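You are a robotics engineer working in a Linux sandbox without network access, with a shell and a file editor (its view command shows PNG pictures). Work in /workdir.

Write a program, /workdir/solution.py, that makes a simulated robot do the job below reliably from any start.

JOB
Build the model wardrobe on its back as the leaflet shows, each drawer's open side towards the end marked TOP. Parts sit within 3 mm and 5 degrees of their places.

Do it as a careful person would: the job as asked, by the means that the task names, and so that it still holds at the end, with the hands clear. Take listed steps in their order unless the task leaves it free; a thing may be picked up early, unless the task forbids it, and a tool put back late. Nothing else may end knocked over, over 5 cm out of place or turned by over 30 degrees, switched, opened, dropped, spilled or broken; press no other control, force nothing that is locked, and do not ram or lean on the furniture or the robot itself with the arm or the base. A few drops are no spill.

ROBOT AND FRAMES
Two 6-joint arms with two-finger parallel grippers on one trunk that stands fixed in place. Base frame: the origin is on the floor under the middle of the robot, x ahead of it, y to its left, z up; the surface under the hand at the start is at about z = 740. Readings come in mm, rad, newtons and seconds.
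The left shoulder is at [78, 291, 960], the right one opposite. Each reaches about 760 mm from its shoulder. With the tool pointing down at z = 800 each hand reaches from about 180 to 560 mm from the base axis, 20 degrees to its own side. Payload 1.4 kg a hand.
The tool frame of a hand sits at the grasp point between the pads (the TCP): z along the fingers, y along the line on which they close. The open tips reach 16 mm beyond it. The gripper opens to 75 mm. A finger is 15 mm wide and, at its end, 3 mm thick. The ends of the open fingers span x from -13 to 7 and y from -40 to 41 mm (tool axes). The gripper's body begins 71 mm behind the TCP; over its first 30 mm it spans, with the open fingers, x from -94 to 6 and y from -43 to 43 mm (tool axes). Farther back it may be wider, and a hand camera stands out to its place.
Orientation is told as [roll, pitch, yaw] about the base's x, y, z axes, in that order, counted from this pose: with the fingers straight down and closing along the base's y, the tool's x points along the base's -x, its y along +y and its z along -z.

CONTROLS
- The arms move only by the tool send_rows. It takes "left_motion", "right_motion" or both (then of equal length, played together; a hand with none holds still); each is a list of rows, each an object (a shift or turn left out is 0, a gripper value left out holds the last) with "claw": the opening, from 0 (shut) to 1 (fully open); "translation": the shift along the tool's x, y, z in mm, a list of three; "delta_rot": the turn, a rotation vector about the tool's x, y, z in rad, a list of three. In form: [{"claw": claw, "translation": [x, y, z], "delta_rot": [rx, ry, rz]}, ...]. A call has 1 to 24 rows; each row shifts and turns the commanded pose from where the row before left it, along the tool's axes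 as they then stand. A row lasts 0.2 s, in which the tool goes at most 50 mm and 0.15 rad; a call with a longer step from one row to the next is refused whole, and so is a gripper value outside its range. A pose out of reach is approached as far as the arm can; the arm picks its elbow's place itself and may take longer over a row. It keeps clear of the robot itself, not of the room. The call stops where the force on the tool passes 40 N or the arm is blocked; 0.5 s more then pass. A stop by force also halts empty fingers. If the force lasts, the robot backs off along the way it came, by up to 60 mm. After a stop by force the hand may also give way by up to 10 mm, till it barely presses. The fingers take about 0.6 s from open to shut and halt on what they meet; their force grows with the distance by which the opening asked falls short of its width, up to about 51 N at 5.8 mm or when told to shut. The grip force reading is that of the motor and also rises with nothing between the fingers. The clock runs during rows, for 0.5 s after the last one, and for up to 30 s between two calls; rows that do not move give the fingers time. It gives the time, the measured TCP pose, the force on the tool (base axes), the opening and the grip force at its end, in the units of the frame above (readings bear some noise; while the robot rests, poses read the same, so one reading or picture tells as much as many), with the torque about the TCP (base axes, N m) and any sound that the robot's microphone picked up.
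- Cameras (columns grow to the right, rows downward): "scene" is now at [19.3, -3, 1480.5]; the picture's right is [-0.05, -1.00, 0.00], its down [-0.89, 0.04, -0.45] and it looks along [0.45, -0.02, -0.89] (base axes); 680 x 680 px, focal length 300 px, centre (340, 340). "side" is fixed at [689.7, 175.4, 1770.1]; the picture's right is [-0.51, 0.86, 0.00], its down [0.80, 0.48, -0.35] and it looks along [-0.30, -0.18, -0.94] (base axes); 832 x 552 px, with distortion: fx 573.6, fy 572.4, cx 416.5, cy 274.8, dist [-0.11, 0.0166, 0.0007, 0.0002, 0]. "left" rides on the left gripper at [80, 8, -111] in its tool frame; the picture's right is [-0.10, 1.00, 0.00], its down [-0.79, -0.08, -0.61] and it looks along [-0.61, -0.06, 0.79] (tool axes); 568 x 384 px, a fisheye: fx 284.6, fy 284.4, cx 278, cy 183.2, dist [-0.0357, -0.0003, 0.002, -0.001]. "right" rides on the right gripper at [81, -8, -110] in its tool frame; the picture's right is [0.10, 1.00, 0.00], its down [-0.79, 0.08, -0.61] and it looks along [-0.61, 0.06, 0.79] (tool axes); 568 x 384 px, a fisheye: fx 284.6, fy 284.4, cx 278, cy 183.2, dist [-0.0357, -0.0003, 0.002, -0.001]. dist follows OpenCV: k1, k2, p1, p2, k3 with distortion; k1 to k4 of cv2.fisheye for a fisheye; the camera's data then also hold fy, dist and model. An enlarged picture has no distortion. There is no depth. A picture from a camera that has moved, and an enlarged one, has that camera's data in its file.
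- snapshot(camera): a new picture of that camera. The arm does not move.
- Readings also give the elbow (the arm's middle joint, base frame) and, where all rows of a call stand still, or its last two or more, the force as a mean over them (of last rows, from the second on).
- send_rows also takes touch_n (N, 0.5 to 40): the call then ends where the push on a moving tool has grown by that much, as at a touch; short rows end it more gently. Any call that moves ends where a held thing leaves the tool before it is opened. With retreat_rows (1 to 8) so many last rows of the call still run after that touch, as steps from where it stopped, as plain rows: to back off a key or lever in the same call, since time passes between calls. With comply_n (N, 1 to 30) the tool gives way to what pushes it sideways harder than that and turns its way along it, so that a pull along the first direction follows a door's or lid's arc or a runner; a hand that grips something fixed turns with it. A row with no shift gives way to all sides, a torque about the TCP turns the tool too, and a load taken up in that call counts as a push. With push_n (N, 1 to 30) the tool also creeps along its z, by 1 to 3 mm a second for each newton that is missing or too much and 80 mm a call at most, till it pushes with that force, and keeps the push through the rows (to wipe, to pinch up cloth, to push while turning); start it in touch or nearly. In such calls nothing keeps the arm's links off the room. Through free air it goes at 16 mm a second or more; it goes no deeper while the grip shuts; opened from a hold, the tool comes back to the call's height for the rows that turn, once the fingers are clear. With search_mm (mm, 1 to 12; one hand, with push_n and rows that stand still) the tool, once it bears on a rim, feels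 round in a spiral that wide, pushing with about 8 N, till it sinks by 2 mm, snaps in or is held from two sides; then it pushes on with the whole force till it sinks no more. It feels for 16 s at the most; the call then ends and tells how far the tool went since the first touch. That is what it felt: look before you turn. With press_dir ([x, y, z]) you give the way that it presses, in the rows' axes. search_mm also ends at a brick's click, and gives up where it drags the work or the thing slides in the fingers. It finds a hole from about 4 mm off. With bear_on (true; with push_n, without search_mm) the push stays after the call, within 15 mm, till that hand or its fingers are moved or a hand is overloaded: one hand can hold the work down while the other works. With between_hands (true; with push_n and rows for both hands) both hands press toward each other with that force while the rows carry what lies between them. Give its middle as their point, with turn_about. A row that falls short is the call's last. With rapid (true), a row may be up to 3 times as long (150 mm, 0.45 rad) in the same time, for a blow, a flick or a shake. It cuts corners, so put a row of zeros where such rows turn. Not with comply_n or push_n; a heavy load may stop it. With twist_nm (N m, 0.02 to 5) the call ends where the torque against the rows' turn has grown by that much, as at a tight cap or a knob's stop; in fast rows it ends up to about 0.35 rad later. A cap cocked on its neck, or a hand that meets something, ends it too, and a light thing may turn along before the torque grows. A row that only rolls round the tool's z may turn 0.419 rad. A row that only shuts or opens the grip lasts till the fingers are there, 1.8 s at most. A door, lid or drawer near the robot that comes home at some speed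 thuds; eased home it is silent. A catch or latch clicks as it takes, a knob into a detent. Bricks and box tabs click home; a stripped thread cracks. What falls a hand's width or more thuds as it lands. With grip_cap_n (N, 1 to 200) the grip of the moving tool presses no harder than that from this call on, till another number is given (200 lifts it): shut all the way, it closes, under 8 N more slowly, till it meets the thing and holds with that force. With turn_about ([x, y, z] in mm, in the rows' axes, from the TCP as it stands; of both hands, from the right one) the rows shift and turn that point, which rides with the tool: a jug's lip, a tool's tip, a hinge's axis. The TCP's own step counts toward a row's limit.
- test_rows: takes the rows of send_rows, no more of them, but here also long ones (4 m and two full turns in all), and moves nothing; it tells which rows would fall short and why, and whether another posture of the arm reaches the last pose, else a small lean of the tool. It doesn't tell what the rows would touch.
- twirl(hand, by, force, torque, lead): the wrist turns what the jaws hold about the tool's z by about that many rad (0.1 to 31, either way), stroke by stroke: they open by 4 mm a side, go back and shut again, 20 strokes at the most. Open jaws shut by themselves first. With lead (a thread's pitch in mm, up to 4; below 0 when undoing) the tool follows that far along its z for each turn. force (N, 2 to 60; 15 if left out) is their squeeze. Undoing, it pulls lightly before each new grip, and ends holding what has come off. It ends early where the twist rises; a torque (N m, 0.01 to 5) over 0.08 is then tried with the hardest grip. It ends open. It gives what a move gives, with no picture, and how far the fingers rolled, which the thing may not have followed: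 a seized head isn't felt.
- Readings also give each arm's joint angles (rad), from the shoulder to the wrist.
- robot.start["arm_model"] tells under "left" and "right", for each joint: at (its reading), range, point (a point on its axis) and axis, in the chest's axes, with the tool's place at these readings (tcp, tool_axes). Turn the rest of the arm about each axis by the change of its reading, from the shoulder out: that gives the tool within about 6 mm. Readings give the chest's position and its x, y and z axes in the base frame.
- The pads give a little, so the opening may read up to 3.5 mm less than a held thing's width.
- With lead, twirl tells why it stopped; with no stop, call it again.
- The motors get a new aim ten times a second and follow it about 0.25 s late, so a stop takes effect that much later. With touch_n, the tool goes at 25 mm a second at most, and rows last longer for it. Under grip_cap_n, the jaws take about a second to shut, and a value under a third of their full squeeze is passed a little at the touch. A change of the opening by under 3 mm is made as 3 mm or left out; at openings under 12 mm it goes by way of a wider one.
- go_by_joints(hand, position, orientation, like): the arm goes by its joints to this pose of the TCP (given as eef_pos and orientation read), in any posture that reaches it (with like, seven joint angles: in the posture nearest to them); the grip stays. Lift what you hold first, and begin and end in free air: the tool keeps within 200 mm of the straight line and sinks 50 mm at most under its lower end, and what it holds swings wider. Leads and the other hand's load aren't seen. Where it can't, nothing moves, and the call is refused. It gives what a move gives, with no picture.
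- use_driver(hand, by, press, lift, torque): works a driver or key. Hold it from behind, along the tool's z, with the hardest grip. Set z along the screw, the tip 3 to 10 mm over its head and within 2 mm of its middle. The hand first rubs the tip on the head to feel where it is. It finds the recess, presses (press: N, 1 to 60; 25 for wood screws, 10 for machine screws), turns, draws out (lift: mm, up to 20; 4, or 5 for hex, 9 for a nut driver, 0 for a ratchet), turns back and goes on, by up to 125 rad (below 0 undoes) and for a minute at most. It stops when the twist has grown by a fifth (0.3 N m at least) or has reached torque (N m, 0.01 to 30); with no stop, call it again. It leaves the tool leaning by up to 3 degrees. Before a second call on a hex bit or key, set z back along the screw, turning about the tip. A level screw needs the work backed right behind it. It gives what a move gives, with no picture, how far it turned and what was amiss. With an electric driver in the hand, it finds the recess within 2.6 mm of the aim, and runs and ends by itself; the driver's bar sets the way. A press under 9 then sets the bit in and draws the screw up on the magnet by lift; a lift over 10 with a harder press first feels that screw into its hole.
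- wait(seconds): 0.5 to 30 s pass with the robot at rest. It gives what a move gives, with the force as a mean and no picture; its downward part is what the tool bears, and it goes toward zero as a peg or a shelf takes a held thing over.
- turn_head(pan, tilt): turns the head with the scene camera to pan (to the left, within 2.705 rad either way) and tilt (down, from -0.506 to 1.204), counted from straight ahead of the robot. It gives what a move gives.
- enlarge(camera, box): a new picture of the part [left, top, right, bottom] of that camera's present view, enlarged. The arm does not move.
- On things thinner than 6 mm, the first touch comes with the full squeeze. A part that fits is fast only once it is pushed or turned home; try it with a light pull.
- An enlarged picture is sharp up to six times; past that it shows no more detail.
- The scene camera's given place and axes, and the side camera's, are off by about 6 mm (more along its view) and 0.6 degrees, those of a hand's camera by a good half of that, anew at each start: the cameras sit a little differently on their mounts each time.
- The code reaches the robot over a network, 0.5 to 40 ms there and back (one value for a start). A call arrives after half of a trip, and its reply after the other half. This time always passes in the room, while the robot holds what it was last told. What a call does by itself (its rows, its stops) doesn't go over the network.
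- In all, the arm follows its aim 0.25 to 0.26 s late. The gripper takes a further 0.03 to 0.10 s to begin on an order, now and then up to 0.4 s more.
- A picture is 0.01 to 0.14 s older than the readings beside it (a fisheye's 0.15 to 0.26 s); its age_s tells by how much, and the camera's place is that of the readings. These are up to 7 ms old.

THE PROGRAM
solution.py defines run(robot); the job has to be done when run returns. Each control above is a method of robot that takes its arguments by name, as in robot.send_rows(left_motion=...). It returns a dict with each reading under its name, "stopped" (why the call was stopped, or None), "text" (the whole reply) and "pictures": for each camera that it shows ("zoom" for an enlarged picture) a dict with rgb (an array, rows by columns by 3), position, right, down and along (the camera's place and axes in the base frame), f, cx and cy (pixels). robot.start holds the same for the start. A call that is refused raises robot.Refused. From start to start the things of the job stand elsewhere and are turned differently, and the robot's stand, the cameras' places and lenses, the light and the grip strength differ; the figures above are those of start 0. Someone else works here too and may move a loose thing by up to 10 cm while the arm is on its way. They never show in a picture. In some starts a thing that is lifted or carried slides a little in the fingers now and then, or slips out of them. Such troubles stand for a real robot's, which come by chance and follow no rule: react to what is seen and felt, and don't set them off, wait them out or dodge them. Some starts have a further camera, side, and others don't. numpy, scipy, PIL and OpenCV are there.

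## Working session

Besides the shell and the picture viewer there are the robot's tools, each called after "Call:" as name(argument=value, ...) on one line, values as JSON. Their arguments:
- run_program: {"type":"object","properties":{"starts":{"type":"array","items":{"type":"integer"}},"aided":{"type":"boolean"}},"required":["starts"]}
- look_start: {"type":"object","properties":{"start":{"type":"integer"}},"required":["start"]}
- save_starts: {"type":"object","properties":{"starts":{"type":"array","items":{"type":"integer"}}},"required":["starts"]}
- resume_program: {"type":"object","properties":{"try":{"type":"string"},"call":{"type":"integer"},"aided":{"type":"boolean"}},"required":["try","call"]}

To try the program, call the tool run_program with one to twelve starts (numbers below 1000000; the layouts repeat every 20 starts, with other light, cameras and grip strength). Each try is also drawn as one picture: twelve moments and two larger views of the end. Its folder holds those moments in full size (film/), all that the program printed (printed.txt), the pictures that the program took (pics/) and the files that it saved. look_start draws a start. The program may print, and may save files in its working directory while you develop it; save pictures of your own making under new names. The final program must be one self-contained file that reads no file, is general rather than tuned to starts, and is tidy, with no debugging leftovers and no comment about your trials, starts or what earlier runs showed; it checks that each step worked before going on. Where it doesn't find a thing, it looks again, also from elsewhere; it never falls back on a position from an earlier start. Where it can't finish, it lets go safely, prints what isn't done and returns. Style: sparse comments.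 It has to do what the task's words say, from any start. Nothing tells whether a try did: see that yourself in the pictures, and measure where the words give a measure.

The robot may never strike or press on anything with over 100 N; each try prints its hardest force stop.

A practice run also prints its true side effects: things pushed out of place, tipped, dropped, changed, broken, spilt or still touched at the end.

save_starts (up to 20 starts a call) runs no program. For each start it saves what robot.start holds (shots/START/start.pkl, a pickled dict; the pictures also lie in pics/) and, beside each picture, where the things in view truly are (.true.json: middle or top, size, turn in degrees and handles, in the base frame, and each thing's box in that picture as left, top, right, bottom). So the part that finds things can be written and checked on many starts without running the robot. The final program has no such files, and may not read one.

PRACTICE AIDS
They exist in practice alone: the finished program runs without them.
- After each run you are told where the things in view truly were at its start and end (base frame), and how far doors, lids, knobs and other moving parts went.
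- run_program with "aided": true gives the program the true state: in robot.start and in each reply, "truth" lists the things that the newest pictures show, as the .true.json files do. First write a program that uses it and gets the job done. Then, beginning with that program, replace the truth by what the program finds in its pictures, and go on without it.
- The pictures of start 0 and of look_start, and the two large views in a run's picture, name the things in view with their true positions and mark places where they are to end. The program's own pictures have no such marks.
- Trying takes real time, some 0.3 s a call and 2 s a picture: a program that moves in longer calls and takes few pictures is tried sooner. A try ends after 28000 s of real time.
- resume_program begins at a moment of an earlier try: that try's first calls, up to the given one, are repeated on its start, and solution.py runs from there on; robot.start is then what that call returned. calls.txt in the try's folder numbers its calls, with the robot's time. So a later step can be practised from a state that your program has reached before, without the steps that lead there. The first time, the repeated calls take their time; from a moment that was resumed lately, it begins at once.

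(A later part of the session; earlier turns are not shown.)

```bash
cd /workdir; cat dev/devtools.py; cat dev/ev.sh; cat dev/lib.py; ls runs
```

```text
import os, pickle, time
np.set_printoptions(suppress=True, precision=2, linewidth=220, legacy="1.25")
class Dev:
    def __init__(s): s.f=None; s.n=0; s.t0=time.time(); s.calls=0; s.save=True; s.zooms=0; s.miss=np.zeros(6); s.opts={}; s.drops=[]; s.fuse=s.reshut=None; s.rng=np.random.default_rng(); s.skipped=set(); s.dropped=False
    def log(s,*a):
        if s.f is None: s.f=open('log.txt','a',buffering=1)
        print('%4d %4.0f %3.0f'%(s.calls,time.time()-s.t0,time.process_time()),*[round(float(x),2) if isinstance(x,(float,np.floating)) else np.round(x,2) if isinstance(x,tuple) else x for x in a],file=s.f)
    def draw(s,view,fit):
        im=view.picture['rgb'][:,:,::-1].copy()
        for p in fit.probes:
            if p.view is view:
                shift=p.linearise([])[0]; miss,worth=p.match(shift,1.0)
                for uv,m,w in zip(p.uv+shift[:,None]*p.normal,miss,worth):
                    cv2.circle(im,tuple(np.round(uv*16).astype(int)),14,(0,255,0) if abs(m)<1 and w>0.1 else (0,0,255),-1,cv2.LINE_AA,4)
        return cv2.resize(im,(im.shape[1]*680//im.shape[0],680))
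    def before(s,bench,arm,points,suspects,learn):
        s.held=arm.held.local if arm.held else None
        if s.save: s.dump((bench,arm,points,suspects,learn,s.zooms),'st%04d.pkl'%(s.calls+2),True)
    def moved(s,arm,target):
        s.miss=offset(target,arm.read)*[1,1,1,57.3,57.3,57.3]
    def observed(s,bench,arm,fit,top,own,guess):
        d=offset(guess,arm.hand.local)*[1,1,1,57.3,57.3,57.3]
        s.log('   obs top %.2f/%d own %.2f/%d'%(*fit.support(view=top),*fit.support(view=own)),'held %.2f/%d'%fit.support(arm.held) if arm.held else '','dh',d.round(1),(twist(inv(s.held)@arm.held.local)*[1,1,1,57.3,57.3,57.3]).round(1) if arm.held else '','motor',s.miss.round(1))
        if s.save: cv2.imwrite('o%04d.jpg'%s.calls,np.hstack([s.draw(top,fit),s.draw(own,fit)]),[cv2.IMWRITE_JPEG_QUALITY,80])
    def shown(s,fit,view,k=''):
        if s.save: cv2.imwrite('i%04d%s.jpg'%(s.calls,k),s.draw(view,fit),[cv2.IMWRITE_JPEG_QUALITY,80])
    def dump(s,what,path,light=False):
        class P(pickle.Pickler):
            def persistent_id(_,o):
                if isinstance(o,Counted): return 'robot'
                if light and isinstance(o,View): return 'robot'
                if isinstance(o,Freedom):
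                    for k,v in globals().items():
                        if o is v and k.isupper(): return k
                if isinstance(o,Shape):
                    for k,v in SHAPES.items():
                        if v is o: return 'S'+k
                if isinstance(o,type) and globals().get(o.__name__) is o and o.__module__==Dev.__module__: return o.__name__
        with open(path,'wb') as f: P(f).dump(what)
    def sabotage(s,kw):
        job=getattr(s,'job',None)
        if job is None: return
        (key,rows),=kw.items(); arm=job.bench.arms[key.startswith('right')]
        if s.reshut is arm: rows[0].setdefault('claw',0); s.reshut=None
        if not arm.held or arm.held.step not in s.drops: return
        if s.fuse is None: s.fuse=int(s.rng.integers(*s.opts.get('fuse',[5,36]))); s.log('FUSE',s.fuse)
        for i,row in enumerate(rows):
            s.fuse-=np.linalg.norm(row['translation'])>2
            if s.fuse<=0:
                row['claw']=min((arm.held_width+9)/75,1); s.fuse=None; s.drops.remove(arm.held.step); s.log('DROP',arm.held.name,i,len(rows))
                if i+2<len(rows): rows[i+2]['claw']=0; del rows[i+5:]; s.cut=True
                else: s.reshut=arm
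                s.dropped=True
                return
    def checkpoint(s,job,tag):
        s.job=job
        if s.opts.get('skip') and 4<tag[0]<17 and job.setbacks[tag[0]]>7 and not any(a.held for a in job.bench.arms):
            s.log('SKIP',tag[0]); s.skipped.add(tag[0]); job.target=None
            for p in job.bench.parts+job.bench.missing:
                if p.step==tag[0]: p.step=None
        s.dump(job,'ck%04d.pkl'%s.calls); s.log('CHECKPOINT',tag)
    def load(s,path,robot):
        class U(pickle.Unpickler):
            def persistent_load(_,k): return robot if k=='robot' else globals()[k] if k in globals() else SHAPES[k[1:]]
        job=U(open(path,'rb')).load()
        return job
dev=Dev()
class Counted:
    def __init__(s,robot): s._r=robot; s.start=robot.start; s.Refused=robot.Refused
    def __getattr__(s,k):
        f=getattr(s._r,k)
        def call(**kw):
            if k=='send_rows': dev.sabotage(kw)
            dev.calls+=1; dev.zooms+=k=='enlarge'; r=f(**kw); s.last=r
            if r.get('stopped'): dev.log('STOPPED',r['stopped'])
            snd=[l for l in r.get('text','').split('\n') if 'sound' in l.lower() or 'hear' in l.lower()]
            if snd: dev.log('SOUND',snd)
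            return r
        return call
_open=Job.open_steps
Job.open_steps=lambda self:[k for k in _open(self) if k not in dev.skipped]
_note=Arm.note
def _noted(self,reply):
    _note(self,reply)
    if dev.dropped:
        dev.dropped=False; self.anchor(reply); self.adrift=False
        self.send([],0,rest=3)
        raise Trouble('(dev) dropped')
Arm.note=_noted
_run=run
def run(robot):
    import traceback,json
    import resource,signal
    def late(*a): print('WATCHDOG'); dev.log('WATCHDOG',''.join(traceback.format_stack()[-6:])); os._exit(0)
    signal.signal(signal.SIGALRM,late); signal.alarm(json.load(open('/workdir/dev/cfg.json')).get('limit',3000))
    resource.setrlimit(resource.RLIMIT_DATA,(int(1.0e9),)*2)
    robot=Counted(robot); cfg=json.load(open('/workdir/dev/cfg.json')); dev.opts=cfg
    for k,drops in enumerate(cfg.get('drops',[])):
        try: os.mkdir('/tmp/slot_%s_%d'%(cfg['tag'],k))
        except FileExistsError: continue
        dev.drops=list(drops); dev.log('DROPS',drops); break
    try:
        if cfg.get('resume') and robot.start['time']>1:
            dev.calls=int(cfg['resume'][-8:-4]); job=dev.load(cfg['resume'],robot); job.build(); job.finish()
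        else: _run(robot)
    except BaseException as e:
        dev.log(traceback.format_exc()); print('CRASH',repr(e)[:300])
    dev.log('END rss',resource.getrusage(0).ru_maxrss//1000)
#!/bin/bash
for r in "$@"; do echo == $r; grep -E "TROUBLE|UNSEATED|GONE|PASS|identify|ANCHOR|END|DROP |SHOVE|SKIP|Trace|WATCH" /workdir/runs/$r/log.txt | grep -v "(dev)" | sed 's/; the commanded.*//; s/left hand out of reach, approached as far as the arm can: //; s/right hand out of reach, approached as far as the arm can: //; s/  */ /g' | cut -d' ' -f1,2,4- | cut -c1-${W:-150}; done
import json,glob,sys,pickle,time
import numpy as np,cv2
np.set_printoptions(suppress=True,precision=2,linewidth=200)
for _f in sorted(glob.glob('/workdir/src/*.py')): exec(compile(open(_f).read(),_f,'exec'))
def loadpic(f):
    c=json.load(open(f.replace('.png','.json'))); c['rgb']=cv2.imread(f)[:,:,::-1].copy()
    for k in('position','right','down','along'): c[k]=np.array(c[k])
    return c
def overlay(view,wanted,bodies,scale=1):
    im=cv2.resize(np.clip(view.rgb,0,255).astype(np.uint8)[:,:,::-1],None,fx=scale,fy=scale,interpolation=cv2.INTER_CUBIC).copy()
    p=Probes(view,wanted,bodies,4)
    if len(p.local):
        miss,worth=p.match(np.zeros(len(p.local)),1.0)
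        for uv,m,w in zip(p.uv,miss,worth):
            c=(0,255,0) if abs(m)<1 and w>0.1 else (0,0,255)
            cv2.circle(im,tuple(np.round(((uv+0.5)*scale-0.5)*16).astype(int)),16,c,-1,cv2.LINE_AA,4)
    return im
def montage(ims,cols,path,size=None):
    size=size or max(max(i.shape[:2]) for i in ims); rows=-(-len(ims)//cols)
    W=np.zeros((rows*size,cols*size,3),np.uint8)
    for i,im in enumerate(ims):
        k=size/max(im.shape[:2]); im=cv2.resize(im,None,fx=k,fy=k,interpolation=cv2.INTER_AREA)
        W[(i//cols)*size:(i//cols)*size+im.shape[0],(i%cols)*size:(i%cols)*size+im.shape[1]]=im
    cv2.imwrite(path,W)
def plot(series,path,cols=2,w=700,h=220):
    """series: list of (title,[y or (x,y) arrays])"""
    rows=-(-len(series)//cols); W=np.full((rows*h,cols*w,3),255,np.uint8); C=[(200,0,0),(0,150,0),(0,0,220),(0,140,200),(150,0,150),(100,100,100)]
    for i,(title,ys) in enumerate(series):
        ys=[(np.array(y[0],float),np.array(y[1],float)) if isinstance(y,tuple) else (np.arange(len(y)),np.array(y,float)) for y in ys]
        x0,x1=min(np.nanmin(x) for x,y in ys),max(np.nanmax(x) for x,y in ys); y0,y1=min(np.nanmin(y) for x,y in ys),max(np.nanmax(y) for x,y in ys)
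        ox,oy=(i%cols)*w,(i//cols)*h
        cv2.rectangle(W,(ox+50,oy+18),(ox+w-8,oy+h-16),(180,180,180))
        for k,(x,y) in enumerate(ys):
            ok=np.isfinite(y); P=np.c_[ox+50+(x[ok]-x0)/(x1-x0+1e-9)*(w-58),oy+h-16-(y[ok]-y0)/(y1-y0+1e-9)*(h-34)].astype(np.int32)
            cv2.polylines(W,[P],False,C[k%6],1,cv2.LINE_AA)
            for p in P: cv2.circle(W,tuple(p),2,C[k%6],-1)
        for t,p in((title,(ox+55,oy+13)),(f'{y1:.3g}',(ox+2,oy+26)),(f'{y0:.3g}',(ox+2,oy+h-16)),(f'{x0:.3g}',(ox+50,oy+h-3)),(f'{x1:.3g}',(ox+w-45,oy+h-3))): cv2.putText(W,t,p,0,0.42,(0,0,0),1,cv2.LINE_AA)
    cv2.imwrite(path,W)
class _Dev:
    def __getattr__(s,k): return lambda *a,**kw: None
dev=_Dev()
def loadst(path,robot=None):
    class U(pickle.Unpickler):
        def persistent_load(_,k): return robot if k=='robot' else globals()[k] if k in globals() else SHAPES[k[1:]]
    return U(open(path,'rb')).load()
def scatter(panels,path,cols=3,w=460,h=300,grid=5):
    rows=-(-len(panels)//cols); W=np.full((rows*h,cols*w,3),255,np.uint8); C=[(200,0,0),(0,150,0),(0,0,220),(0,140,200),(150,0,150),(100,100,100),(200,200,0),(0,0,0)]
    for i,(t,x,y,c,xl,yl) in enumerate(panels):
        ox,oy=(i%cols)*w,(i//cols)*h; X=lambda v:int(ox+10+(v-xl[0])/(xl[1]-xl[0])*(w-20)); Y=lambda v:int(oy+h-10-(v-yl[0])/(yl[1]-yl[0])*(h-20))
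        for g in np.arange(-40,40)*grid:
            if yl[0]<=g<=yl[1]: cv2.line(W,(X(xl[0]),Y(g)),(X(xl[1]),Y(g)),(220,220,220) if g else (0,0,0))
        if xl[0]<0<xl[1]: cv2.line(W,(X(0),Y(yl[0])),(X(0),Y(yl[1])),(0,0,0))
        for a,b,k in zip(np.clip(x,*xl),np.clip(y,*yl),c): cv2.circle(W,(X(a),Y(b)),2,C[int(k)%8],-1)
        cv2.putText(W,f'{t} x{xl} y{yl}',(ox+12,oy+20),0,0.45,(0,0,0))
    cv2.imwrite(path,W)
class Replay:
    """A robot that hands out the saved pictures of a run from call n on."""
    def __init__(s,run,n): s.run,s.n=run,n
    def enlarge(s,**kw):
        f=sorted(glob.glob(s.run+'/pics/*_zoom.png'),key=lambda f:int(f.split('/')[-1].split('_')[0]))[s.n]; s.n+=1
        return {'pictures':{'zoom':loadpic(f)}}
def replay(run,n,off=0):
    """Redo the observation that ended with call n; gives bench, arm, views, fit."""
    robot=Replay(run,0); bench,arm,points,suspects,learn,robot.n=loadst('%s/st%04d.pkl'%(run,n),robot)
    def overhead(points):
        pic=robot.enlarge()['pictures']['zoom']; bench.head.local=camera_pose(pic); return View(pic,bench.eye)
    bench.overhead=overhead
    fit=bench.observe(arm,points,suspects,learn)
    return bench,arm,[p.view for p in fit.probes],fit
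def zoom(run,call):
    fs=sorted(glob.glob(run+'/pics/*_zoom.png'),key=lambda f:int(f.split('/')[-1].split('_')[0]))
    calls=[int(l.split()[0]) for l in open(run+'/calls.txt') if 'enlarge' in l]
    calls=calls[-len(fs):]
    return fs[int(np.argmin(np.abs(np.array(calls)-call)))]
022_start6
023_start12
023_start13
023_start15
023_start17
024_start18
024_start19
024_start22
024_start49
026_start20
026_start23
026_start24
026_start69
```

```bash
cd /workdir; awk '$1>=1195 && $1<=1330' runs/026_start24/log.txt | grep -v "obs top\|improve" | cut -c1-200 | head -70; ls runs/026_start24/ck1[23]*
```

```text
1195 1571 206 settle drawer [ 0.98 91.  ] [-0.4   0.97  0.69  0.28 -0.07  0.2 ]
1199 1577 207 built 1.00/163 1.00/119 0.98/89 0.99/101 0.95/161 0.87/55 1.00/115 0.95/144 1.00/58 1.00/21 1.00/62 1.00/63 0.99/73
1200 1578 207 CHECKPOINT [13  0]
1200 1578 207 PLAN drawer right 3.27 [ 1.  -0.  76.7] [ 0.  0. -1.] [-0. -1.  0.]
1205 1584 207 pick drawer 19.5 [  0.98 273.  ] [  4.67  -0.58 -49.54  -0.15   0.4   -0.07]
1209 1586 207 pick drawer 0 [  0.96 247.  ] [ -0.17  -0.01 -18.75  -0.46  -0.31  -0.02]
1212 1588 208 pick drawer 0 [  0.97 234.  ] [ 0.01 -0.04 -0.81 -0.22 -0.12  0.25]
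1214 1590 208 gripped 7.1
1216 1593 208 STOPPED stopped in row 10 (right hand): the held thing left the tool; the commanded pose is now the measured one
1216 1593 208 SOUND ['heard: thud']
1216 1593 208 TROUBLE the right arm stopped in row 10 (right hand): the held thing left the tool; the commanded pose is now the measured one
1216 1593 208 CHECKPOINT [13  1]
1228 1606 212 discover drawer None [  0.   0. 740.] 0.0
1235 1622 220 flips drawer [59, 220, 197, 118]
1235 1622 220 flips drawer [70, 156, 93, 45]
1235 1622 221 flips drawer [77, 220, 194, 120]
1235 1622 221 identify drawer 0.98/139 0.94/47 [ 415.71 -509.53  758.45  -85.77  -32.4    32.43]
1237 1627 221 built 0.99/162 1.00/118 0.98/89 0.99/101 0.97/166 0.89/56 0.99/112 0.94/138 1.00/58 1.00/22 1.00/62 1.00/64 1.00/74
1238 1628 221 CHECKPOINT [13  0]
1238 1629 223 PLAN drawer right 2.43 [-26.55 -16.25  29.1 ] [0. 1. 0.] [-0.  0. -1.]
1243 1635 223 pick drawer 26.01 [  0.94 213.  ] [  0.05   0.78 -58.24   0.14   0.8   -0.15]
1246 1637 223 pick drawer 0 [  0.95 236.  ] [ -0.81  -0.12 -26.52   0.19   0.17  -0.26]
1249 1640 223 pick drawer 0 [  0.95 251.  ] [-0.4  -0.33 -0.24 -0.11 -0.19  0.25]
1251 1641 224 gripped 58.3
1255 1645 224 lifted [  0.8 200. ] [-0.46 -0.44  0.43 -0.08  0.2  -0.1 ]
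1255 1646 224 PASS 1.07 [-2.55  0.   77.67  0.    2.97  0.  ] [298.67  56.69 878.48  -0.77   0.24  -0.25]
1256 1648 224 STOPPED stopped in row 14 (right hand): the held thing left the tool; the commanded pose is now the measured one
1256 1648 224 TROUBLE the right arm stopped in row 14 (right hand): the held thing left the tool; the commanded pose is now the measured one
1256 1648 224 CHECKPOINT [13  1]
1267 1661 229 discover drawer None [  0.   0. 740.] 0.0
1274 1676 236 flips drawer [222, 84, 101, 166]
1274 1677 236 flips drawer [224, 84, 97, 166]
1274 1677 237 flips drawer [104, 165, 210, 86]
1274 1678 237 flips drawer [220, 84, 98, 166]
1274 1678 237 identify drawer 0.99/136 0.91/49 [ 358.71 -379.4   762.4    86.26  -42.65  -43.21]
1276 1682 238 built 0.99/164 1.00/119 0.99/90 1.00/102 0.96/165 0.90/57 1.00/111 0.91/119 1.00/58 1.00/21 1.00/62 1.00/64 0.99/73
1277 1683 238 CHECKPOINT [13  0]
1277 1684 239 PLAN drawer right 23.44 [ 0.    6.25 74.43] [-0.   -0.77 -0.64] [-1.  0.  0.]
1281 1689 240 pick drawer 40.03 [  0.93 240.  ] [ -3.07   4.96 -70.61   0.3    0.16   0.4 ]
1284 1692 240 pick drawer 0 [  0.92 210.  ] [ -1.72   1.43 -40.31   0.37  -0.13  -0.03]
1289 1695 241 pick drawer 0 [  0.88 119.  ] [ 4.1   1.02 -2.53 -0.17 -2.5   2.  ]
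1295 1699 241 pick drawer 0 [  0.87 132.  ] [ 0.31  0.72 -1.08  0.16 -0.33  0.15]
1297 1700 241 gripped 31.1
1301 1706 242 lifted [  0.85 149.  ] [-0.27 -0.06  1.25 -0.12 -0.78 -0.06]
1301 1709 246 TROUBLE there is no clear way for the hand
1301 1709 246 CHECKPOINT [13  1]
1305 1716 246 STOPPED stopped in row 12 (right hand): the held thing left the tool; the commanded pose is now the measured one
1305 1716 246 SOUND ['heard: thud, thud']
1305 1716 246 TROUBLE the right arm stopped in row 12 (right hand): the held thing left the tool; the commanded pose is now the measured one
1305 1716 246 CHECKPOINT [13  1]
1306 1716 246 SOUND ['heard: thud']
1316 1727 250 discover drawer None [  0.   0. 740.] 0.0
1323 1744 258 flips drawer [201, 50, 44, 157]
1323 1744 259 flips drawer [11, 19, 64, 7]
1323 1744 259 flips drawer [1, -4, 7, -21]
1323 1745 260 flips drawer [203, 56, 46, 158]
1323 1745 260 identify drawer 0.98/119 1.00/40 [ 322.85 -345.23  766.99    1.97  106.33  112.31]
1325 1750 260 built 0.99/181 0.99/123 0.99/90 0.99/101 0.95/162 0.86/54 1.00/112 0.95/124 1.00/57 1.00/22 1.00/63 1.00/65 0.99/73
1326 1751 260 CHECKPOINT [13  0]
1326 1752 262 PLAN drawer right 7.66 [ 7.89 24.25 29.1 ] [ 0. -1.  0.] [0. 0. 1.]
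1330 1757 263 pick drawer 30.87 [  0.89 264.  ] [ -0.82   6.59 -61.27  -0.5    0.45  -0.32]
runs/026_start24/ck1200.pkl
runs/026_start24/ck1216.pkl
runs/026_start24/ck1238.pkl
runs/026_start24/ck1256.pkl
runs/026_start24/ck1277.pkl
runs/026_start24/ck1301.pkl
runs/026_start24/ck1305.pkl
runs/026_start24/ck1326.pkl
runs/026_start24/ck1364.pkl
```

```bash
cd /workdir; awk '$1>=1290 && $1<=1312' runs/026_start24/calls.txt | cut -c1-220; cat dev/z.py; cat dev/route1.py
```

```text
1290 1633.9 s send_rows
1291 1634.8 s send_rows
1292 1635.8 s send_rows
1293 1636.7 s send_rows
1294 1636.8 s enlarge
1295 1636.8 s enlarge
1296 1638.2 s send_rows
1297 1639.9 s send_rows
1298 1641.9 s send_rows
1299 1644.4 s send_rows
1300 1644.5 s enlarge
1301 1644.5 s enlarge
1302 1650.0 s send_rows
1303 1651.1 s send_rows
1304 1652.7 s send_rows
1305 1655.7 s send_rows
1306 1656.8 s send_rows
1307 1658.0 s send_rows
1308 1659.5 s send_rows
1309 1661.7 s send_rows
1310 1661.7 s enlarge
1311 1662.1 s enlarge
1312 1662.1 s enlarge
import sys; sys.path.insert(0,'/workdir/dev')
from lib import *
run='/workdir/runs/'+sys.argv[1]; size=int(sys.argv[2]); cols=int(sys.argv[3]); ims=[]
for c in sys.argv[4:]:
    im=cv2.imread(zoom(run,int(c))); cv2.putText(im,c,(5,24),0,.8,(0,0,255),2); ims.append(im)
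montage(ims,cols,'/tmp/a.png',size)
import sys; sys.path.insert(0,'/workdir/dev')
from lib import *
job=loadst('/workdir/runs/023_start12/ck0157.pkl'); b=job.bench; P=job.planner
giver=next(a for a in b.arms if a.held); part=giver.held
place=STEPS[part.step][1]
cost,grip,where=P.hand_over(part,place,present_grip(giver))
print(cost,twist(grip.tool),twist(where),twist(part.world))
arm=grip.arm; tool=part.world@grip.tool; way=part.world[:3,2]
arm.gap=opening(grip.width,WIDE)
goal=shifted(tool,way*(54+27))
t=time.time(); path=P.route(arm,goal); print(time.time()-t,len(path))
pts,mar=hand_skin(round(arm.gap)); others=b.obstacles()+b.limbs(arm)
for T in path[::2]+path[-1:]: print(T[:3,3].round(),round(arm.linkage.room(T),2),round(clearance(apply(T,pts),mar,others,20),1))
# admit
rng=np.random.default_rng(0); L=arm.linkage
for d in (20,60,120,200,400):
    T=flat(520+d,-291,900)@DOWN; S=L.admit(T); print(d,round(L.room(T),2),offset(T,S))
```

```bash
cd /workdir; python3 dev/z.py 026_start24 500 3 1200 1277 1300 1301 1311 1326; awk '$1>=1330 && $1<=1440' runs/026_start24/log.txt | grep -v "obs top\|improve\|line up\|work in\|flips" | cut -c1-160 | head -40
```

```text
1330 1757 263 pick drawer 30.87 [  0.89 264.  ] [ -0.82   6.59 -61.27  -0.5    0.45  -0.32]
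1333 1759 263 pick drawer 0 [  0.9 237. ] [  0.85   2.67 -30.03   0.14  -0.03  -0.  ]
1336 1762 263 pick drawer 0 [  0.89 222.  ] [ 0.24 -0.26 -0.6  -0.14 -0.08 -0.28]
1338 1764 263 gripped 58.1
1342 1768 264 lifted [  0.9 258. ] [-0.2   0.02  1.9  -0.16  2.77  0.07]
1342 1768 264 PASS 3.38 [-0.   -1.   76.7   2.22 -2.22 -0.  ] [294.7  -28.04 875.13   0.2    1.1    2.68]
1350 1782 266 pick drawer 19.5 [  0.95 234.  ] [-12.83 -33.88 -35.94  -0.08   0.7   -0.62]
1353 1786 267 pick drawer 0 [  0.94 231.  ] [ -5.3  -14.32 -14.84  -0.07  -0.17   0.09]
1357 1790 268 pick drawer 0 [  0.97 187.  ] [-1.31  0.94  0.21 -0.   -0.12 -0.07]
1359 1792 268 gripped 31.1
1364 1800 269 lifted [  0.98 249.  ] [ 0.39 -0.08 -0.44 -0.11 -0.08  0.33]
1364 1800 269 CHECKPOINT [13  0]
1367 1809 272 facing -1 0.93
1371 1825 277 hover [ 6.1  -4.33 15.4   4.34 -5.41 27.16]
1409 1873 283 down -60.9 [  0.03   0.14 -59.36  -1.03   0.28 -58.67] [-0.65 -0.    0.41  0.  ] [ 0.9 -0.2  0.5]
1413 1878 284 settle drawer [ 0.97 89.  ] [-0.39  0.27  0.63 -0.14 -0.06  0.06]
1417 1883 284 built 1.00/167 1.00/119 0.98/89 1.00/102 0.96/159 0.86/54 1.00/106 0.98/159 1.00/56 1.00/22 1.00/22 1.00/63 1.00/81 1.00/88
1418 1884 285 CHECKPOINT [14  0]
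1418 1884 285 PLAN drawer right 4.31 [-0.  -1.  76.7] [ 0.  0. -1.] [-1.  0.  0.]
1422 1889 285 pick drawer 19.5 [ 0.23 30.  ] [ 10.69  14.08 -51.75  -0.23   0.44   0.52]
1424 1890 285 TROUBLE the drawer is not where it was
1424 1890 285 CHECKPOINT [14  1]
1435 1902 290 discover drawer None [  0.   0. 740.] 0.0
```

View /tmp/a.png

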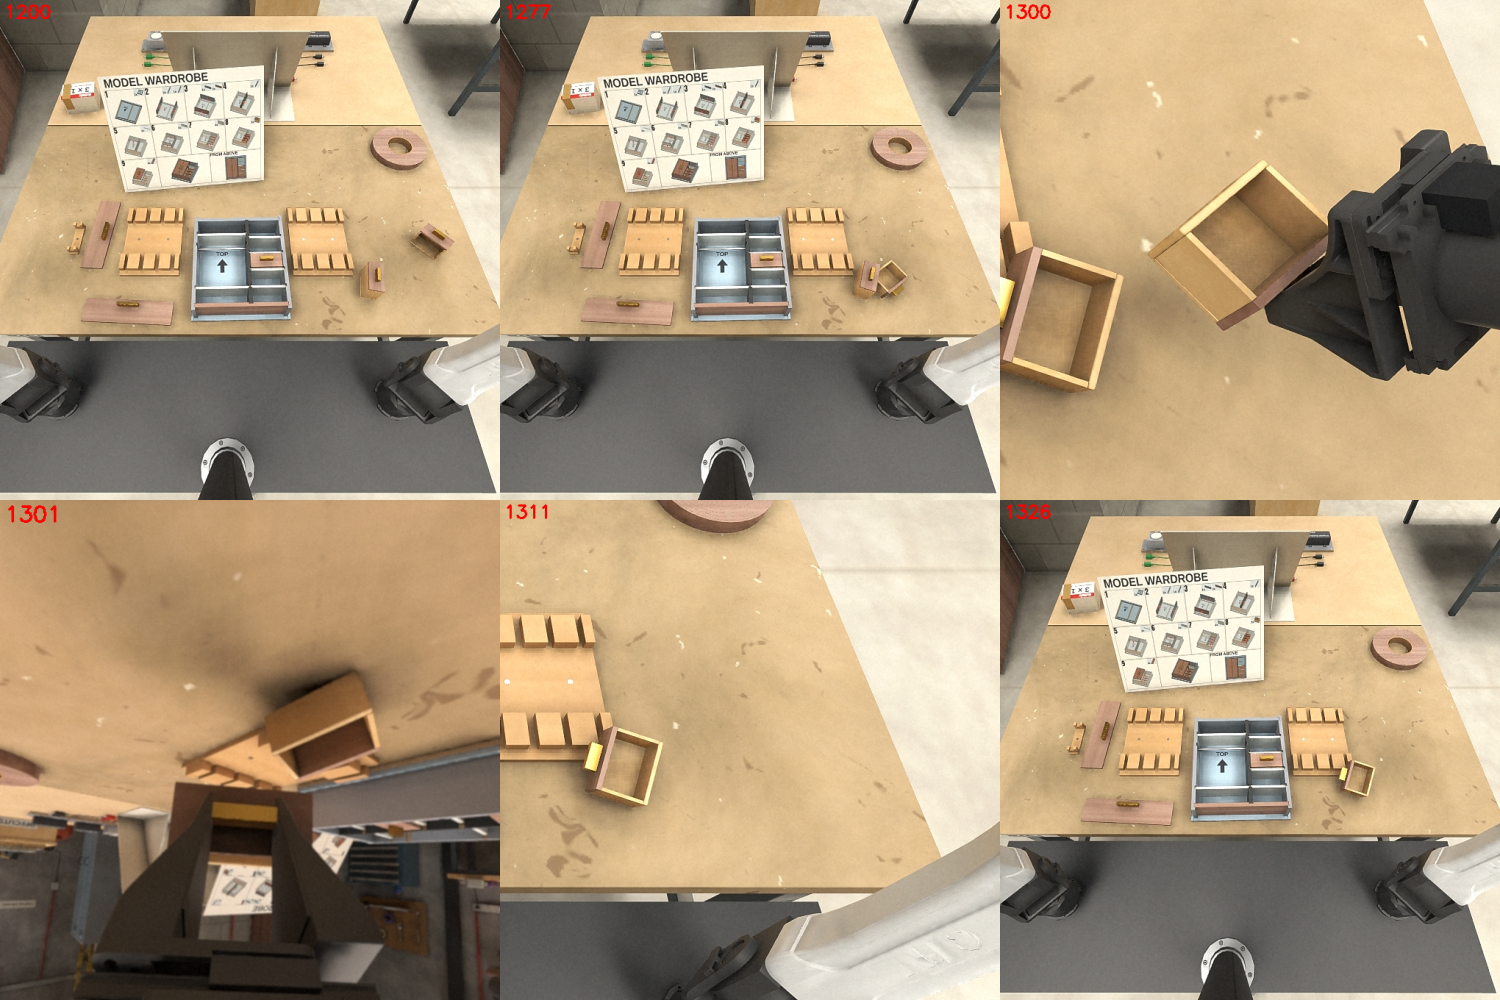

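```bash
cd /workdir; W=130 dev/ev.sh 026_start69; awk '$1>=195 && $1<=240' runs/026_start69/log.txt | grep -v "obs top\|improve" | cut -c1-170 | head -30
```

```text
== 026_start69
 42 33 ANCHOR False [ 2.1 -0.2 -0.2 -0. -0.01 0. ] ["row 3 (row 3: the arm would meet the robot's body; short by 4.0 mm and 0.0 ra
 62 35 DROP hanging side 4 7
 64 35 ANCHOR False [-0.2 0.1 -0.7 -0. 0. -0. ] []
 227 45 TROUBLE the left arm can't reach that far
 425 70 DROP roof 3 9
 427 70 ANCHOR False [ 0. -0.3 -0.9 -0. -0. 0. ] []
 697 104 DROP rail 0 24
 699 104 ANCHOR False [ 0.3 -0.1 1.1 -0. -0. -0. ] []
 718 113 identify rail 0.83/48 0.70/19 [ 456.26 431.22 759.02 9.71 0.09 -169.29]
 808 123 DROP long shelf 4 9
 810 123 ANCHOR False [ 0. 0.2 -0.2 0. 0. 0. ] []
 838 126 TROUBLE the left arm stopped in row 6 (left hand): the held thing left the tool
 976 143 DROP short shelf 2 9
 978 143 ANCHOR False [ 0. -0.5 -0.1 -0. 0. 0. ] []
1055 1313 DROP short shelf 0 16
1057 1314 ANCHOR False [ 0.1 -0.2 -0.1 0. 0. 0. ] []
1255 1566 DROP drawer 3 9
1257 1568 ANCHOR False [ 0.2 0. 0. -0. -0. 0. ] []
1286 1597 TROUBLE the right arm stopped in row 6 (right hand): the held thing left the tool
1433 1775 TROUBLE the drawer is not where it was
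1660 2044 TROUBLE the left arm stopped in row 7 (left hand): the held thing left the tool
1660 2044 DROP door 0 3
1662 2045 ANCHOR False [-0.1 0.1 -0.2 -0. 0. 0. ] []
1763 2193 TROUBLE the door doesn't go down
1911 2432 TROUBLE the door doesn't go down
1958 2498 END rss 282
 197  255  43 line up [-2 -3  4] [-4.68 -0.88  0.44 -4.69  0.13  0.65] [0. 0. 0. 0.] [ 0.   0.2 -0.1]
 206  261  44 line up [-2 -3  4] [-4.91 -0.91  0.52 -4.92  1.34  0.32] [0. 0. 0. 0.] [0.  0.8 0.4]
 215  267  44 line up [-2 -3  4] [-5.08 -0.78  0.62 -5.09  1.19  0.07] [0. 0. 0. 0.] [0.7 0.2 0.6]
 224  273  44 line up [-2 -3  4] [-3.15 -2.31  1.67 -3.2   0.07 -2.61] [0. 0. 0. 0.] [ 0.2  0.3 -0.9]
 227  276  45 work in [-2.5 -7.  -7. ] [0. 0.] [-4.02 -0.39  0.72 -4.12  0.48 -6.37] [0. 0. 0. 0.] [-2.5  2.6 -0.6]
 227  276  45 TROUBLE the left arm can't reach that far
 227  276  45 CHECKPOINT [0 1]
 235  291  48 built
 236  292  48 CHECKPOINT [0 0]
```

```bash
cd /workdir; awk '$1>=1640' runs/026_start69/log.txt | grep  "door\|TROUBLE\|UNSEAT" | grep -v "improve\|pick door\|flips" | cut -c1-150 | head -70
```

```text
1643 2029 250 PLAN door left 2.28 [  2.55 -14.65  25.67] [-0.17  0.   -0.98] [-0. -1.  0.]
1660 2044 251 TROUBLE the left arm stopped in row 7 (left hand): the held thing left the tool; the commanded pose is now the measured one
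1660 2044 251 DROP door 0 3
1663 2046 251 TROUBLE (dev) dropped
1675 2058 255 discover door 0.93 [273.69 265.54 739.76] 90.03
1677 2062 257 PLAN door left 1.87 [  2.55 -14.65  25.67] [-0.17  0.   -0.98] [-0. -1.  0.]
1720 2107 262 door [ 0.33 -0.98  0.84 -0.03 -0.31 -0.39] [-0.34 -0.    0.02 -0.  ] [ 1.6 -0.5 -0.8]
1724 2113 262 door [-0.33 -0.5  -0.49 -0.65 -0.51 -0.71] [-0.31 -0.    0.01 -0.  ] [ 1.9 -0.8 -1.2]
1728 2121 263 door [-0.72 -0.19  0.36 -1.24 -0.11 -0.41] [-0.56  0.   -0.04 -0.  ] [ 2.4 -0.5 -2.5]
1731 2130 263 door down [-5.04  0.76  0.13 -5.78 -0.49 -6.83] [-0.6   0.    0.02 -0.  ] [-1.2  1.5 -0.3]
1734 2134 264 door down [-5.29  0.48  0.1  -6.06 -0.5  -9.34] [-0.48  0.    0.08 -0.  ] [ 1.1 -0.2  2. ]
1737 2138 264 door down [-5.14  0.58  0.36 -5.57 -0.47 -9.33] [-0.12  0.    0.09 -0.  ] [-0.5  1.   1.8]
1741 2148 264 door [-4.63  0.97  5.61 -4.96 -0.28 -1.44] [-0.21  0.   -0.   -0.  ] [ 2.2 -1.6 -0.2]
1744 2157 265 door down [-5.98  0.91  0.2  -6.77 -0.32 -7.16] [-0.65  0.    0.02 -0.  ] [-1.3  1.7  0.4]
1747 2162 265 door down [-5.96  0.72  0.29 -6.52 -0.46 -9.22] [-0.29  0.    0.06  0.  ] [-1.6  1.1  1.5]
1750 2166 266 door down [-5.8   0.67  0.5  -6.16 -0.46 -9.21] [-0.1   0.    0.04 -0.  ] [-0.4  0.8  0. ]
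1754 2176 266 door [-3.52  1.46  6.43 -3.95 -0.54 -2.99] [-0.27  0.   -0.05 -0.  ] [ 1.8 -1.1  1.1]
1757 2185 267 door down [-4.74  0.43  0.29 -5.46  0.06 -8.85] [-0.52  0.    0.01  0.  ] [-1.   2.4  0.9]
1760 2190 267 door down [-4.65  0.48  0.38 -5.46  0.13 -9.26] [-0.54  0.    0.07  0.  ] [-1.6  1.3  1.5]
1763 2193 267 door down [-4.61  0.3   0.13 -4.93  0.16 -9.37] [-0.08  0.    0.02  0.  ] [-1.8  1.2  1.6]
1763 2193 267 TROUBLE the door doesn't go down
1798 2241 271 door [ 0.53  0.11 -2.04  0.31  0.21 -1.15] [ 0.11 -0.    0.33  0.  ] [ 2.2 -0.9 -0.6]
1801 2251 272 door down [ 1.19 -0.42 -8.1   0.86 -0.11 -7.25] [-0.24 -0.    0.09 -0.  ] [-0.6  0.9 -0.2]
1805 2256 272 settle door [  0.97 122.  ] [-0.97  0.33  0.23 -0.19 -0.02  0.17]
1810 2262 273 PLAN door left 4.51 [ -4.02 -14.65  26.13] [ 0.34  0.   -0.94] [0. 1. 0.]
1850 2306 277 door [ 0.27  0.73 -1.2  -0.05  1.31 -2.38] [-0.44  0.   -0.13  0.  ] [ 1.6 -0.8 -1. ]
1853 2315 278 door down [-1.29  3.45 -1.87 -1.67  2.7  -2.8 ] [-0.44  0.   -0.06  0.  ] [-2.3  0.6  1.4]
1856 2319 278 door down [-1.24  3.06 -1.85 -1.66  2.41 -2.85] [-0.44  0.   -0.02  0.  ] [ 0.2 -0.6  4.8]
1859 2322 278 door down [-1.22  2.91 -1.73 -1.13  2.45 -2.63] [ 0.03  0.   -0.06  0.  ] [ 0.6 -1.7  5.4]
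1863 2332 279 door [ 0.55  0.93 -1.48  0.23  1.21 -2.26] [-0.28  0.    0.04  0.  ] [ 1.4 -0.8 -1. ]
1866 2341 279 door down [-1.2   3.4  -2.   -1.6   2.71 -2.81] [-0.48  0.   -0.08  0.  ] [-1.7  1.8  0.3]
1869 2345 280 door down [-1.31  3.19 -1.99 -1.15  2.67 -2.85] [ 0.11  0.   -0.05 -0.  ] [1.4 0.  5.6]
1872 2349 280 door down [-1.24  3.08 -1.89 -1.08  2.72 -2.6 ] [ 0.11  0.   -0.06 -0.  ] [-0.1 -0.7  3.7]
1876 2359 280 door [ 0.58  1.48 -1.3   0.2   0.87 -2.1 ] [-0.31  0.    0.07  0.  ] [ 1.8 -1.2  0.1]
1879 2368 281 door down [-1.38  3.52 -2.03 -1.6   3.11 -2.75] [-0.3   0.   -0.08  0.  ] [-1.3  2.2  0.6]
1882 2372 281 door down [-1.37  3.29 -1.88 -1.26  2.96 -2.78] [-0.04  0.   -0.15  0.  ] [ 0.2 -1.1  5.4]
1885 2376 282 door down [-1.17  3.12 -1.82 -1.05  2.95 -2.63] [ 0.01  0.   -0.1   0.  ] [ 0.  -0.3  5.2]
1889 2386 282 door [ 0.74  0.73 -1.02  0.66  1.43 -2.37] [-0.33  0.   -0.26  0.  ] [ 1.  -1.2 -1.3]
1892 2395 282 door down [ 0.12  5.38 -1.35 -0.43  3.19 -2.57] [-0.59  0.   -0.05  0.  ] [-1.7  1.2  2.6]
1895 2399 283 door down [-0.94  3.83 -1.85 -1.33  3.3  -2.47] [-0.52  0.   -0.13  0.  ] [-1.1  0.9  2.1]
1898 2404 283 door down [-0.84  3.64 -1.8  -1.08  3.11 -2.88] [-0.28  0.   -0.05  0.  ] [ 0.1 -1.1  4.1]
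1902 2415 284 door [0.78 1.38 2.96 0.49 1.97 2.96] [-0.36  0.   -0.08  0.  ] [ 1.1 -1.2  0.8]
1905 2424 284 door down [ 0.57  6.36 -1.92  0.09  4.74 -2.81] [-0.64  0.   -0.17  0.  ] [-1.1  0.4  1.4]
1908 2428 284 door down [ 0.69  6.23 -1.52  0.12  4.76 -2.94] [-0.55  0.    0.01  0.  ] [-0.2  0.2  4.2]
1911 2432 285 door down [-0.91  5.73 -2.01 -1.45  4.82 -2.65] [-0.49  0.    0.04  0.  ] [-1.4  0.8  3.9]
1911 2432 285 TROUBLE the door doesn't go down
1944 2477 290 door [-0.51  0.43 -1.99 -0.51  1.25 -1.7 ] [-0.21  0.   -0.21  0.  ] [ 1.3 -0.2 -0.3]
1947 2487 290 door down [-0.55  1.48 -7.83 -1.09  0.55 -7.95] [-0.63  0.   -0.09  0.  ] [-1.2  0.9 -0.5]
1951 2491 291 settle door [  0.98 149.  ] [ 1.16 -1.04  0.13 -0.17 -0.04 -0.16]
```

```bash
cd /workdir; grep -h "near?" runs/*/log.txt | awk '{$1=$2=$3="";print}' | sed 's/\[ */[/g' | sort | cut -c1-70 | awk '{printf "%s | ", $0; if (NR%3==0) print ""}'; echo; cat src/c_model.py | sed -n 1,124p
```

```text
   near? divider [0.21 102. ] [-9.83 59.62 8. ] |    near? divider [0.49 97. ] [-0.76 -21.85 9.27] |    near? divider [0.96 485. ] [-1.89 60.3 7.95] | 
   near? divider [0.99 511. ] [1.06 60. 7.97] |    near? divider [0.99 529. ] [-2.11 59.73 8.02] |    near? door [0.71 85. ] [-1.27 71.96 75.15] | 
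   near? floor [0.96 302. ] [0.45 -19.31 8.02] |    near? hanging side [0.34 172. ] [-14.44 -60.93 7.86] |    near? hanging side [0.45 160. ] [-1.74 107.57 8.02] | 
   near? long shelf [0.12 8. ] [-69.9 43.34 19.2 ] |    near? long shelf [0.41 51. ] [-47.04 59.87 8.03] |    near? long shelf [0.99 143. ] [-68.9 61.43 8.12] | 
   near? long shelf [0.99 146. ] [-69.81 60.95 7.93] |    near? long shelf [1. 125.] [-63.01 59.56 8.24] |    near? long shelf [1. 146.] [-74.62 61.18 8.06] | 
   near? long shelf [1. 149.] [-63.36 60.5 7.99] |    near? rail [0.18 15. ] [42.8 43.6 34.61] |    near? rail [0.2 17. ] [42.88 42.65 33.25] | 
   near? rail [0.22 19. ] [42.93 42.64 35.1 ] |    near? rail [0.3 20. ] [44.18 42.3 38.27] |    near? rail [0.48 32. ] [16.4 -1.52 17.96] | 
   near? rail [0.49 33. ] [15.64 -1.65 17.88] |    near? rail [0.49 33. ] [9.58 -1.66 17.86] |    near? rail [0.52 35. ] [9.36 -1.59 18.01] | 
   near? rail [0.55 37. ] [22.69 -0.64 17.94] |    near? rail [0.55 38. ] [24.52 -0.58 18. ] |    near? rail [0.65 42. ] [0.06 -0.67 17.89] | 
   near? rail [0.65 42. ] [0.1 -0.72 17.87] |    near? rail [0.66 43. ] [-0. -0.66 17.98] |    near? rail [0.66 43. ] [0.02 -0.58 18.05] | 
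   near? rail [0.66 43. ] [0.07 -0.59 17.84] |    near? rail [0.67 43. ] [0.03 -0.48 17.95] |    near? rail [0.67 43. ] [0.03 -0.65 17.94] | 
   near? rail [0.67 43. ] [0.06 -0.64 17.9 ] |    near? rail [0.69 44. ] [0.05 -0.54 17.93] |    near? rail [0.69 45. ] [0.06 -0.69 17.92] | 
   near? rail [0.7 45. ] [0.09 -0.57 17.97] |    near? rail [0.72 46. ] [0.08 -0.6 17.85] |    near? rail [0.73 47. ] [0.09 -0.52 18.01] | 
   near? rail [0.77 51. ] [0.11 -0.52 17.9 ] |    near? roof [1. 178.] [3.43 19.95 7.9 ] |    near? roof [1. 203.] [-0.11 20.84 8.05] | 
   near? roof [1. 203.] [0.39 20.66 8.09] |    near? short shelf [0.12 18. ] [97.83 -60.04 8.02] |    near? short shelf [0.22 33. ] [106.23 -60.34 7.97] | 
   near? short shelf [0.23 34. ] [-74.54 -59.48 7.9 ] |    near? short shelf [0.23 40. ] [-100.8 -20.7 7.95] |    near? short shelf [0.29 39. ] [-69.7 -19.79 8.07] | 
   near? short shelf [0.35 29. ] [19.42 -65.07 23.19] |    near? short shelf [0.39 11. ] [-68.97 -64.74 4.7 ] |    near? short shelf [0.41 60. ] [-77.84 -60.55 8.16] | 
   near? short shelf [0.43 37. ] [65.28 -62.71 32.82] |    near? short shelf [0.44 40. ] [65.27 -63.92 25.53] |    near? short shelf [0.52 47. ] [19.75 -65.7 26.45] | 
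   near? short shelf [0.6 43. ] [-23.95 -64.31 31.38] |    near? short shelf [0.93 161. ] [-73.25 -20.03 7.93] |    near? short shelf [0.94 190. ] [67.57 -20.52 8.06] | 
   near? short shelf [0.96 120. ] [-60.84 -60.97 8.05] |    near? short shelf [0.96 150. ] [-68.29 -19.73 8.07] |    near? short shelf [0.96 188. ] [69.05 -20.09 7.99] | 
   near? short shelf [0.98 183. ] [-75.13 -20.97 8.1 ] |    near? short shelf [0.98 201. ] [59.59 -19.52 8. ] |    near? short shelf [0.99 155. ] [68.98 -60.68 8.03] | 
   near? short shelf [0.99 160. ] [-65.19 -60.07 8.04] |    near? short shelf [1. 154.] [80.49 -60.01 8.06] | 


# ---------------------------------------------------------------- the kit

TABLE = 740.0
BED, DECK, RIM, SHELF_HEIGHT = 8.0, 14.5, 75.9, 52.6
THICK, THIN, PLAY, SLOT = 8.85, 5.7, 1.05, 3.0
SIDE_Y, END_X, DIVIDER_Y = 107.63, 114.68, -22.0
LONG_X, SHORT_X, RAIL_X, RAIL_Z = (-70.1, 75.1), (-69.05, -25.05, 19.05, 65.1), 43.1, 44.0


def slotted(length, slots):
    holes = [box(x - (w + PLAY) / 2, x + (w + PLAY) / 2, s * (THICK / 2 - SLOT), s * THICK, z - BED, RIM)
             for x, w, s, z in slots]
    return Shape([box(-length / 2, length / 2, -THICK / 2, THICK / 2, 0, RIM - BED)], holes)


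def shelf(length):
    return Shape([box(-length / 2, length / 2, -THIN / 2, THIN / 2, 0, SHELF_HEIGHT)])


def hanging_slots(side):
    return [(x, THIN, side, DECK) for x in LONG_X] + [(RAIL_X, 8.0, side, RAIL_Z)]


def drawer_slots(side):
    return [(x, THIN, side, DECK) for x in SHORT_X]


def end_slots(side):
    return [(x, THICK, side, 0) for x in (-END_X, END_X)]


def rack(gaps):
    solids = [box(-108, 108, -77, 77, 0, 7.5)] + [box(s * 51.4, s * 94.9, -77, 77, 7.5, 21.1) for s in (-1, 1)]
    return Shape(solids, [box(-200, 200, y - w / 2 - 0.6, y + w / 2 + 0.6, 7.5, 99) for y, w in gaps])


GROOVE = 5.05
SHAPES = {
    "back": Shape([box(-132, 132, -119, 119, 0, DECK)],
                  [box(-125.8, 125.8, y - GROOVE, y + GROOVE, BED, 99) for y in (-SIDE_Y, SIDE_Y)]
                  + [box(x - GROOVE, x + GROOVE, -SIDE_Y, SIDE_Y, BED, 99) for x in (-END_X, END_X)]
                  + [box(-END_X, END_X, DIVIDER_Y - GROOVE, DIVIDER_Y + GROOVE, BED, 99)]),
    "hanging side": slotted(250, end_slots(-1) + hanging_slots(-1)),
    "drawer side": slotted(250, end_slots(1) + drawer_slots(1)),
    "floor": slotted(211.5, [(DIVIDER_Y, THICK, -1, 0)]),
    "roof": slotted(211.5, [(DIVIDER_Y, THICK, 1, 0)]),
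    "divider": slotted(225.4, hanging_slots(1) + drawer_slots(-1)),
    "rail": Rod(125.6, 4.0),
    "long shelf": shelf(125.6),
    "short shelf": shelf(81.5),
    "drawer": Shape([box(-37.55, 37.55, -18.25, 18.25, 0, 58.2), box(-15.9, 15.9, -3.75, 3.75, 58.2, 72.2)],
                    [box(-33.8, 33.8, -15.0, 99, 3, 52.6)]),
    "door": Shape([box(-109.55, 109.55, -29.55, 29.55, 0, 5.3), box(-26.1, 26.1, -18.5, -10.8, 5.3, 21.7)]),
    "left rack": rack([(-60, THICK), (-20, THICK), (20, THICK), (60, THIN)]),
    "right rack": rack([(60, THICK), (20, THICK), (-20, THIN), (-60, THIN)]),
    "stand": Shape([box(-45, 45, -12, 12, 0, 5.4)] + [box(s * 33.2, s * 43, -12, 12, 5.4, 23.7) for s in (-1, 1)],
                   [box(-99, 99, -5, 5, 18, 99)]),
}

RACKED = {
    "left rack": [("hanging side", 0, -60, 8), ("floor", 0, -20, 8), ("roof", 0, 20, 8),
                  ("long shelf", -76, 60, 8), ("long shelf", 76, 60, 8)],
    "right rack": [("divider", 0, 60, 8), ("drawer side", 0, 20, 8)]
                  + [("short shelf", x, y, 8) for x in (-73, 73) for y in (-20, -60)],
    "stand": [("rail", 0, 0, 18)],
}
HANDLES = {"drawer": 14.0, "door": 16.4}
REVERSIBLE = ("rail", "long shelf", "short shelf")
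BETWEEN = REVERSIBLE + ("drawer",)
SIDES = ("hanging side", "drawer side")
WALLS = SIDES + ("roof", "floor", "divider")


def block(name):
    """The middle and the half sizes of a part, less its handle."""
    low, high = SHAPES[name].hull - [[0], [HANDLES.get(name, 0)]] * UP
    return (low + high) / 2, (high - low) / 2


# The leaflet's steps. Places are in the back panel's frame, whose x points to the end marked TOP.
HANGING_Y, DRAWER_Y = (SIDE_Y + DIVIDER_Y) / 2, (DIVIDER_Y - SIDE_Y) / 2
ACROSS = 90 * DEG
STEPS = ([("hanging side", flat(0, SIDE_Y, BED)), ("drawer side", flat(0, -SIDE_Y, BED)),
          ("roof", flat(END_X, 0, BED, ACROSS)), ("floor", flat(-END_X, 0, BED, ACROSS)),
          ("divider", flat(0, DIVIDER_Y, BED)), ("rail", flat(RAIL_X, HANGING_Y, RAIL_Z, ACROSS))]
         + [("long shelf", flat(x, HANGING_Y, DECK, ACROSS)) for x in LONG_X[::-1]]
         + [("short shelf", flat(x, DRAWER_Y, DECK, ACROSS)) for x in SHORT_X[::-1]]
         + [("drawer", flat(x, DRAWER_Y, DECK, -ACROSS)) for x in (-3.0, -47.05, -91.1)]
         + [("door", flat(0, HANGING_Y + s * 30.2, DECK + SHELF_HEIGHT + 0.4, (1 - s) * ACROSS)) for s in (-1, 1)])


# ---------------------------------------------------------------- the robot's own shape

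OPEN = 75.0
PLINTH = Shape([box(-100, 151, -470, 470, 700, 895)], drawn=False)
# Slices of a finger: from z, to z, farthest x, thickness.
FINGER = [(16, 6, -13, 5), (6, -4, -21, 7.5), (-4, -14, -30, 11), (-14, -19, -35, 13), (-19, -24, -41, 15),
          (-24, -36, -56, 19), (-36, -48, -80, 23), (-48, -64, -95, 25)]
WRIST = [box(-95, 7, -42, 42, -85, -58), box(-73, -15, -29, 29, -190, -85),
         box(-15, 64, -8, 8, -124, -110), box(66, 100, -17, 17, -130, -98)]
LINKS = [(pose(), [box(-35, 299, -36, 36, -35, 35)]),
         (pose(r=(0, 0.24, 0)), [box(-30, 45, -37, 37, -30, 84), box(45, 200, -24, 24, 34, 84), box(200, 272, -30, 30, 30, 88)]),
         (pose(), [box(-30, 30, -30, 30, -100, 0), box(30, 65, -30, 30, -104, -44)])]
FINGERTIPS = Lines([np.array(edge) * [1, s, 1] for s in (-1, 1) for edge in (
    [(7, 40, 16), (5.1, 46, -8.5)], [(5.1, 46, -8.5), (5, 53, -25)],
    [(7, 37.5, 16), (-4.5, 37.5, 15.9)], [(-4.5, 37.5, 15.9), (-33.2, 37.5, -20)])])


def fingers(gap):
    return [box(x, 7, s * gap / 2, s * (gap / 2 + t), z0, z1) for z0, z1, x, t in FINGER for s in (-1, 1)]


@functools.cache
def hand_shape(gap):
    return Shape([b + [[-1.5], [1.5]] for b in fingers(gap) + WRIST], drawn=False)


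@functools.cache
def hand_skin(gap):
    """Points on the hand, and the room that each of them needs."""
    fine, coarse = skin(fingers(gap)[:10], 6), skin(fingers(gap)[10:] + [b + [[-6], [6]] for b in WRIST], 16)
    return np.r_[fine, coarse], np.r_[np.full(len(fine), 1.0), np.full(len(coarse), 8.0)]
```

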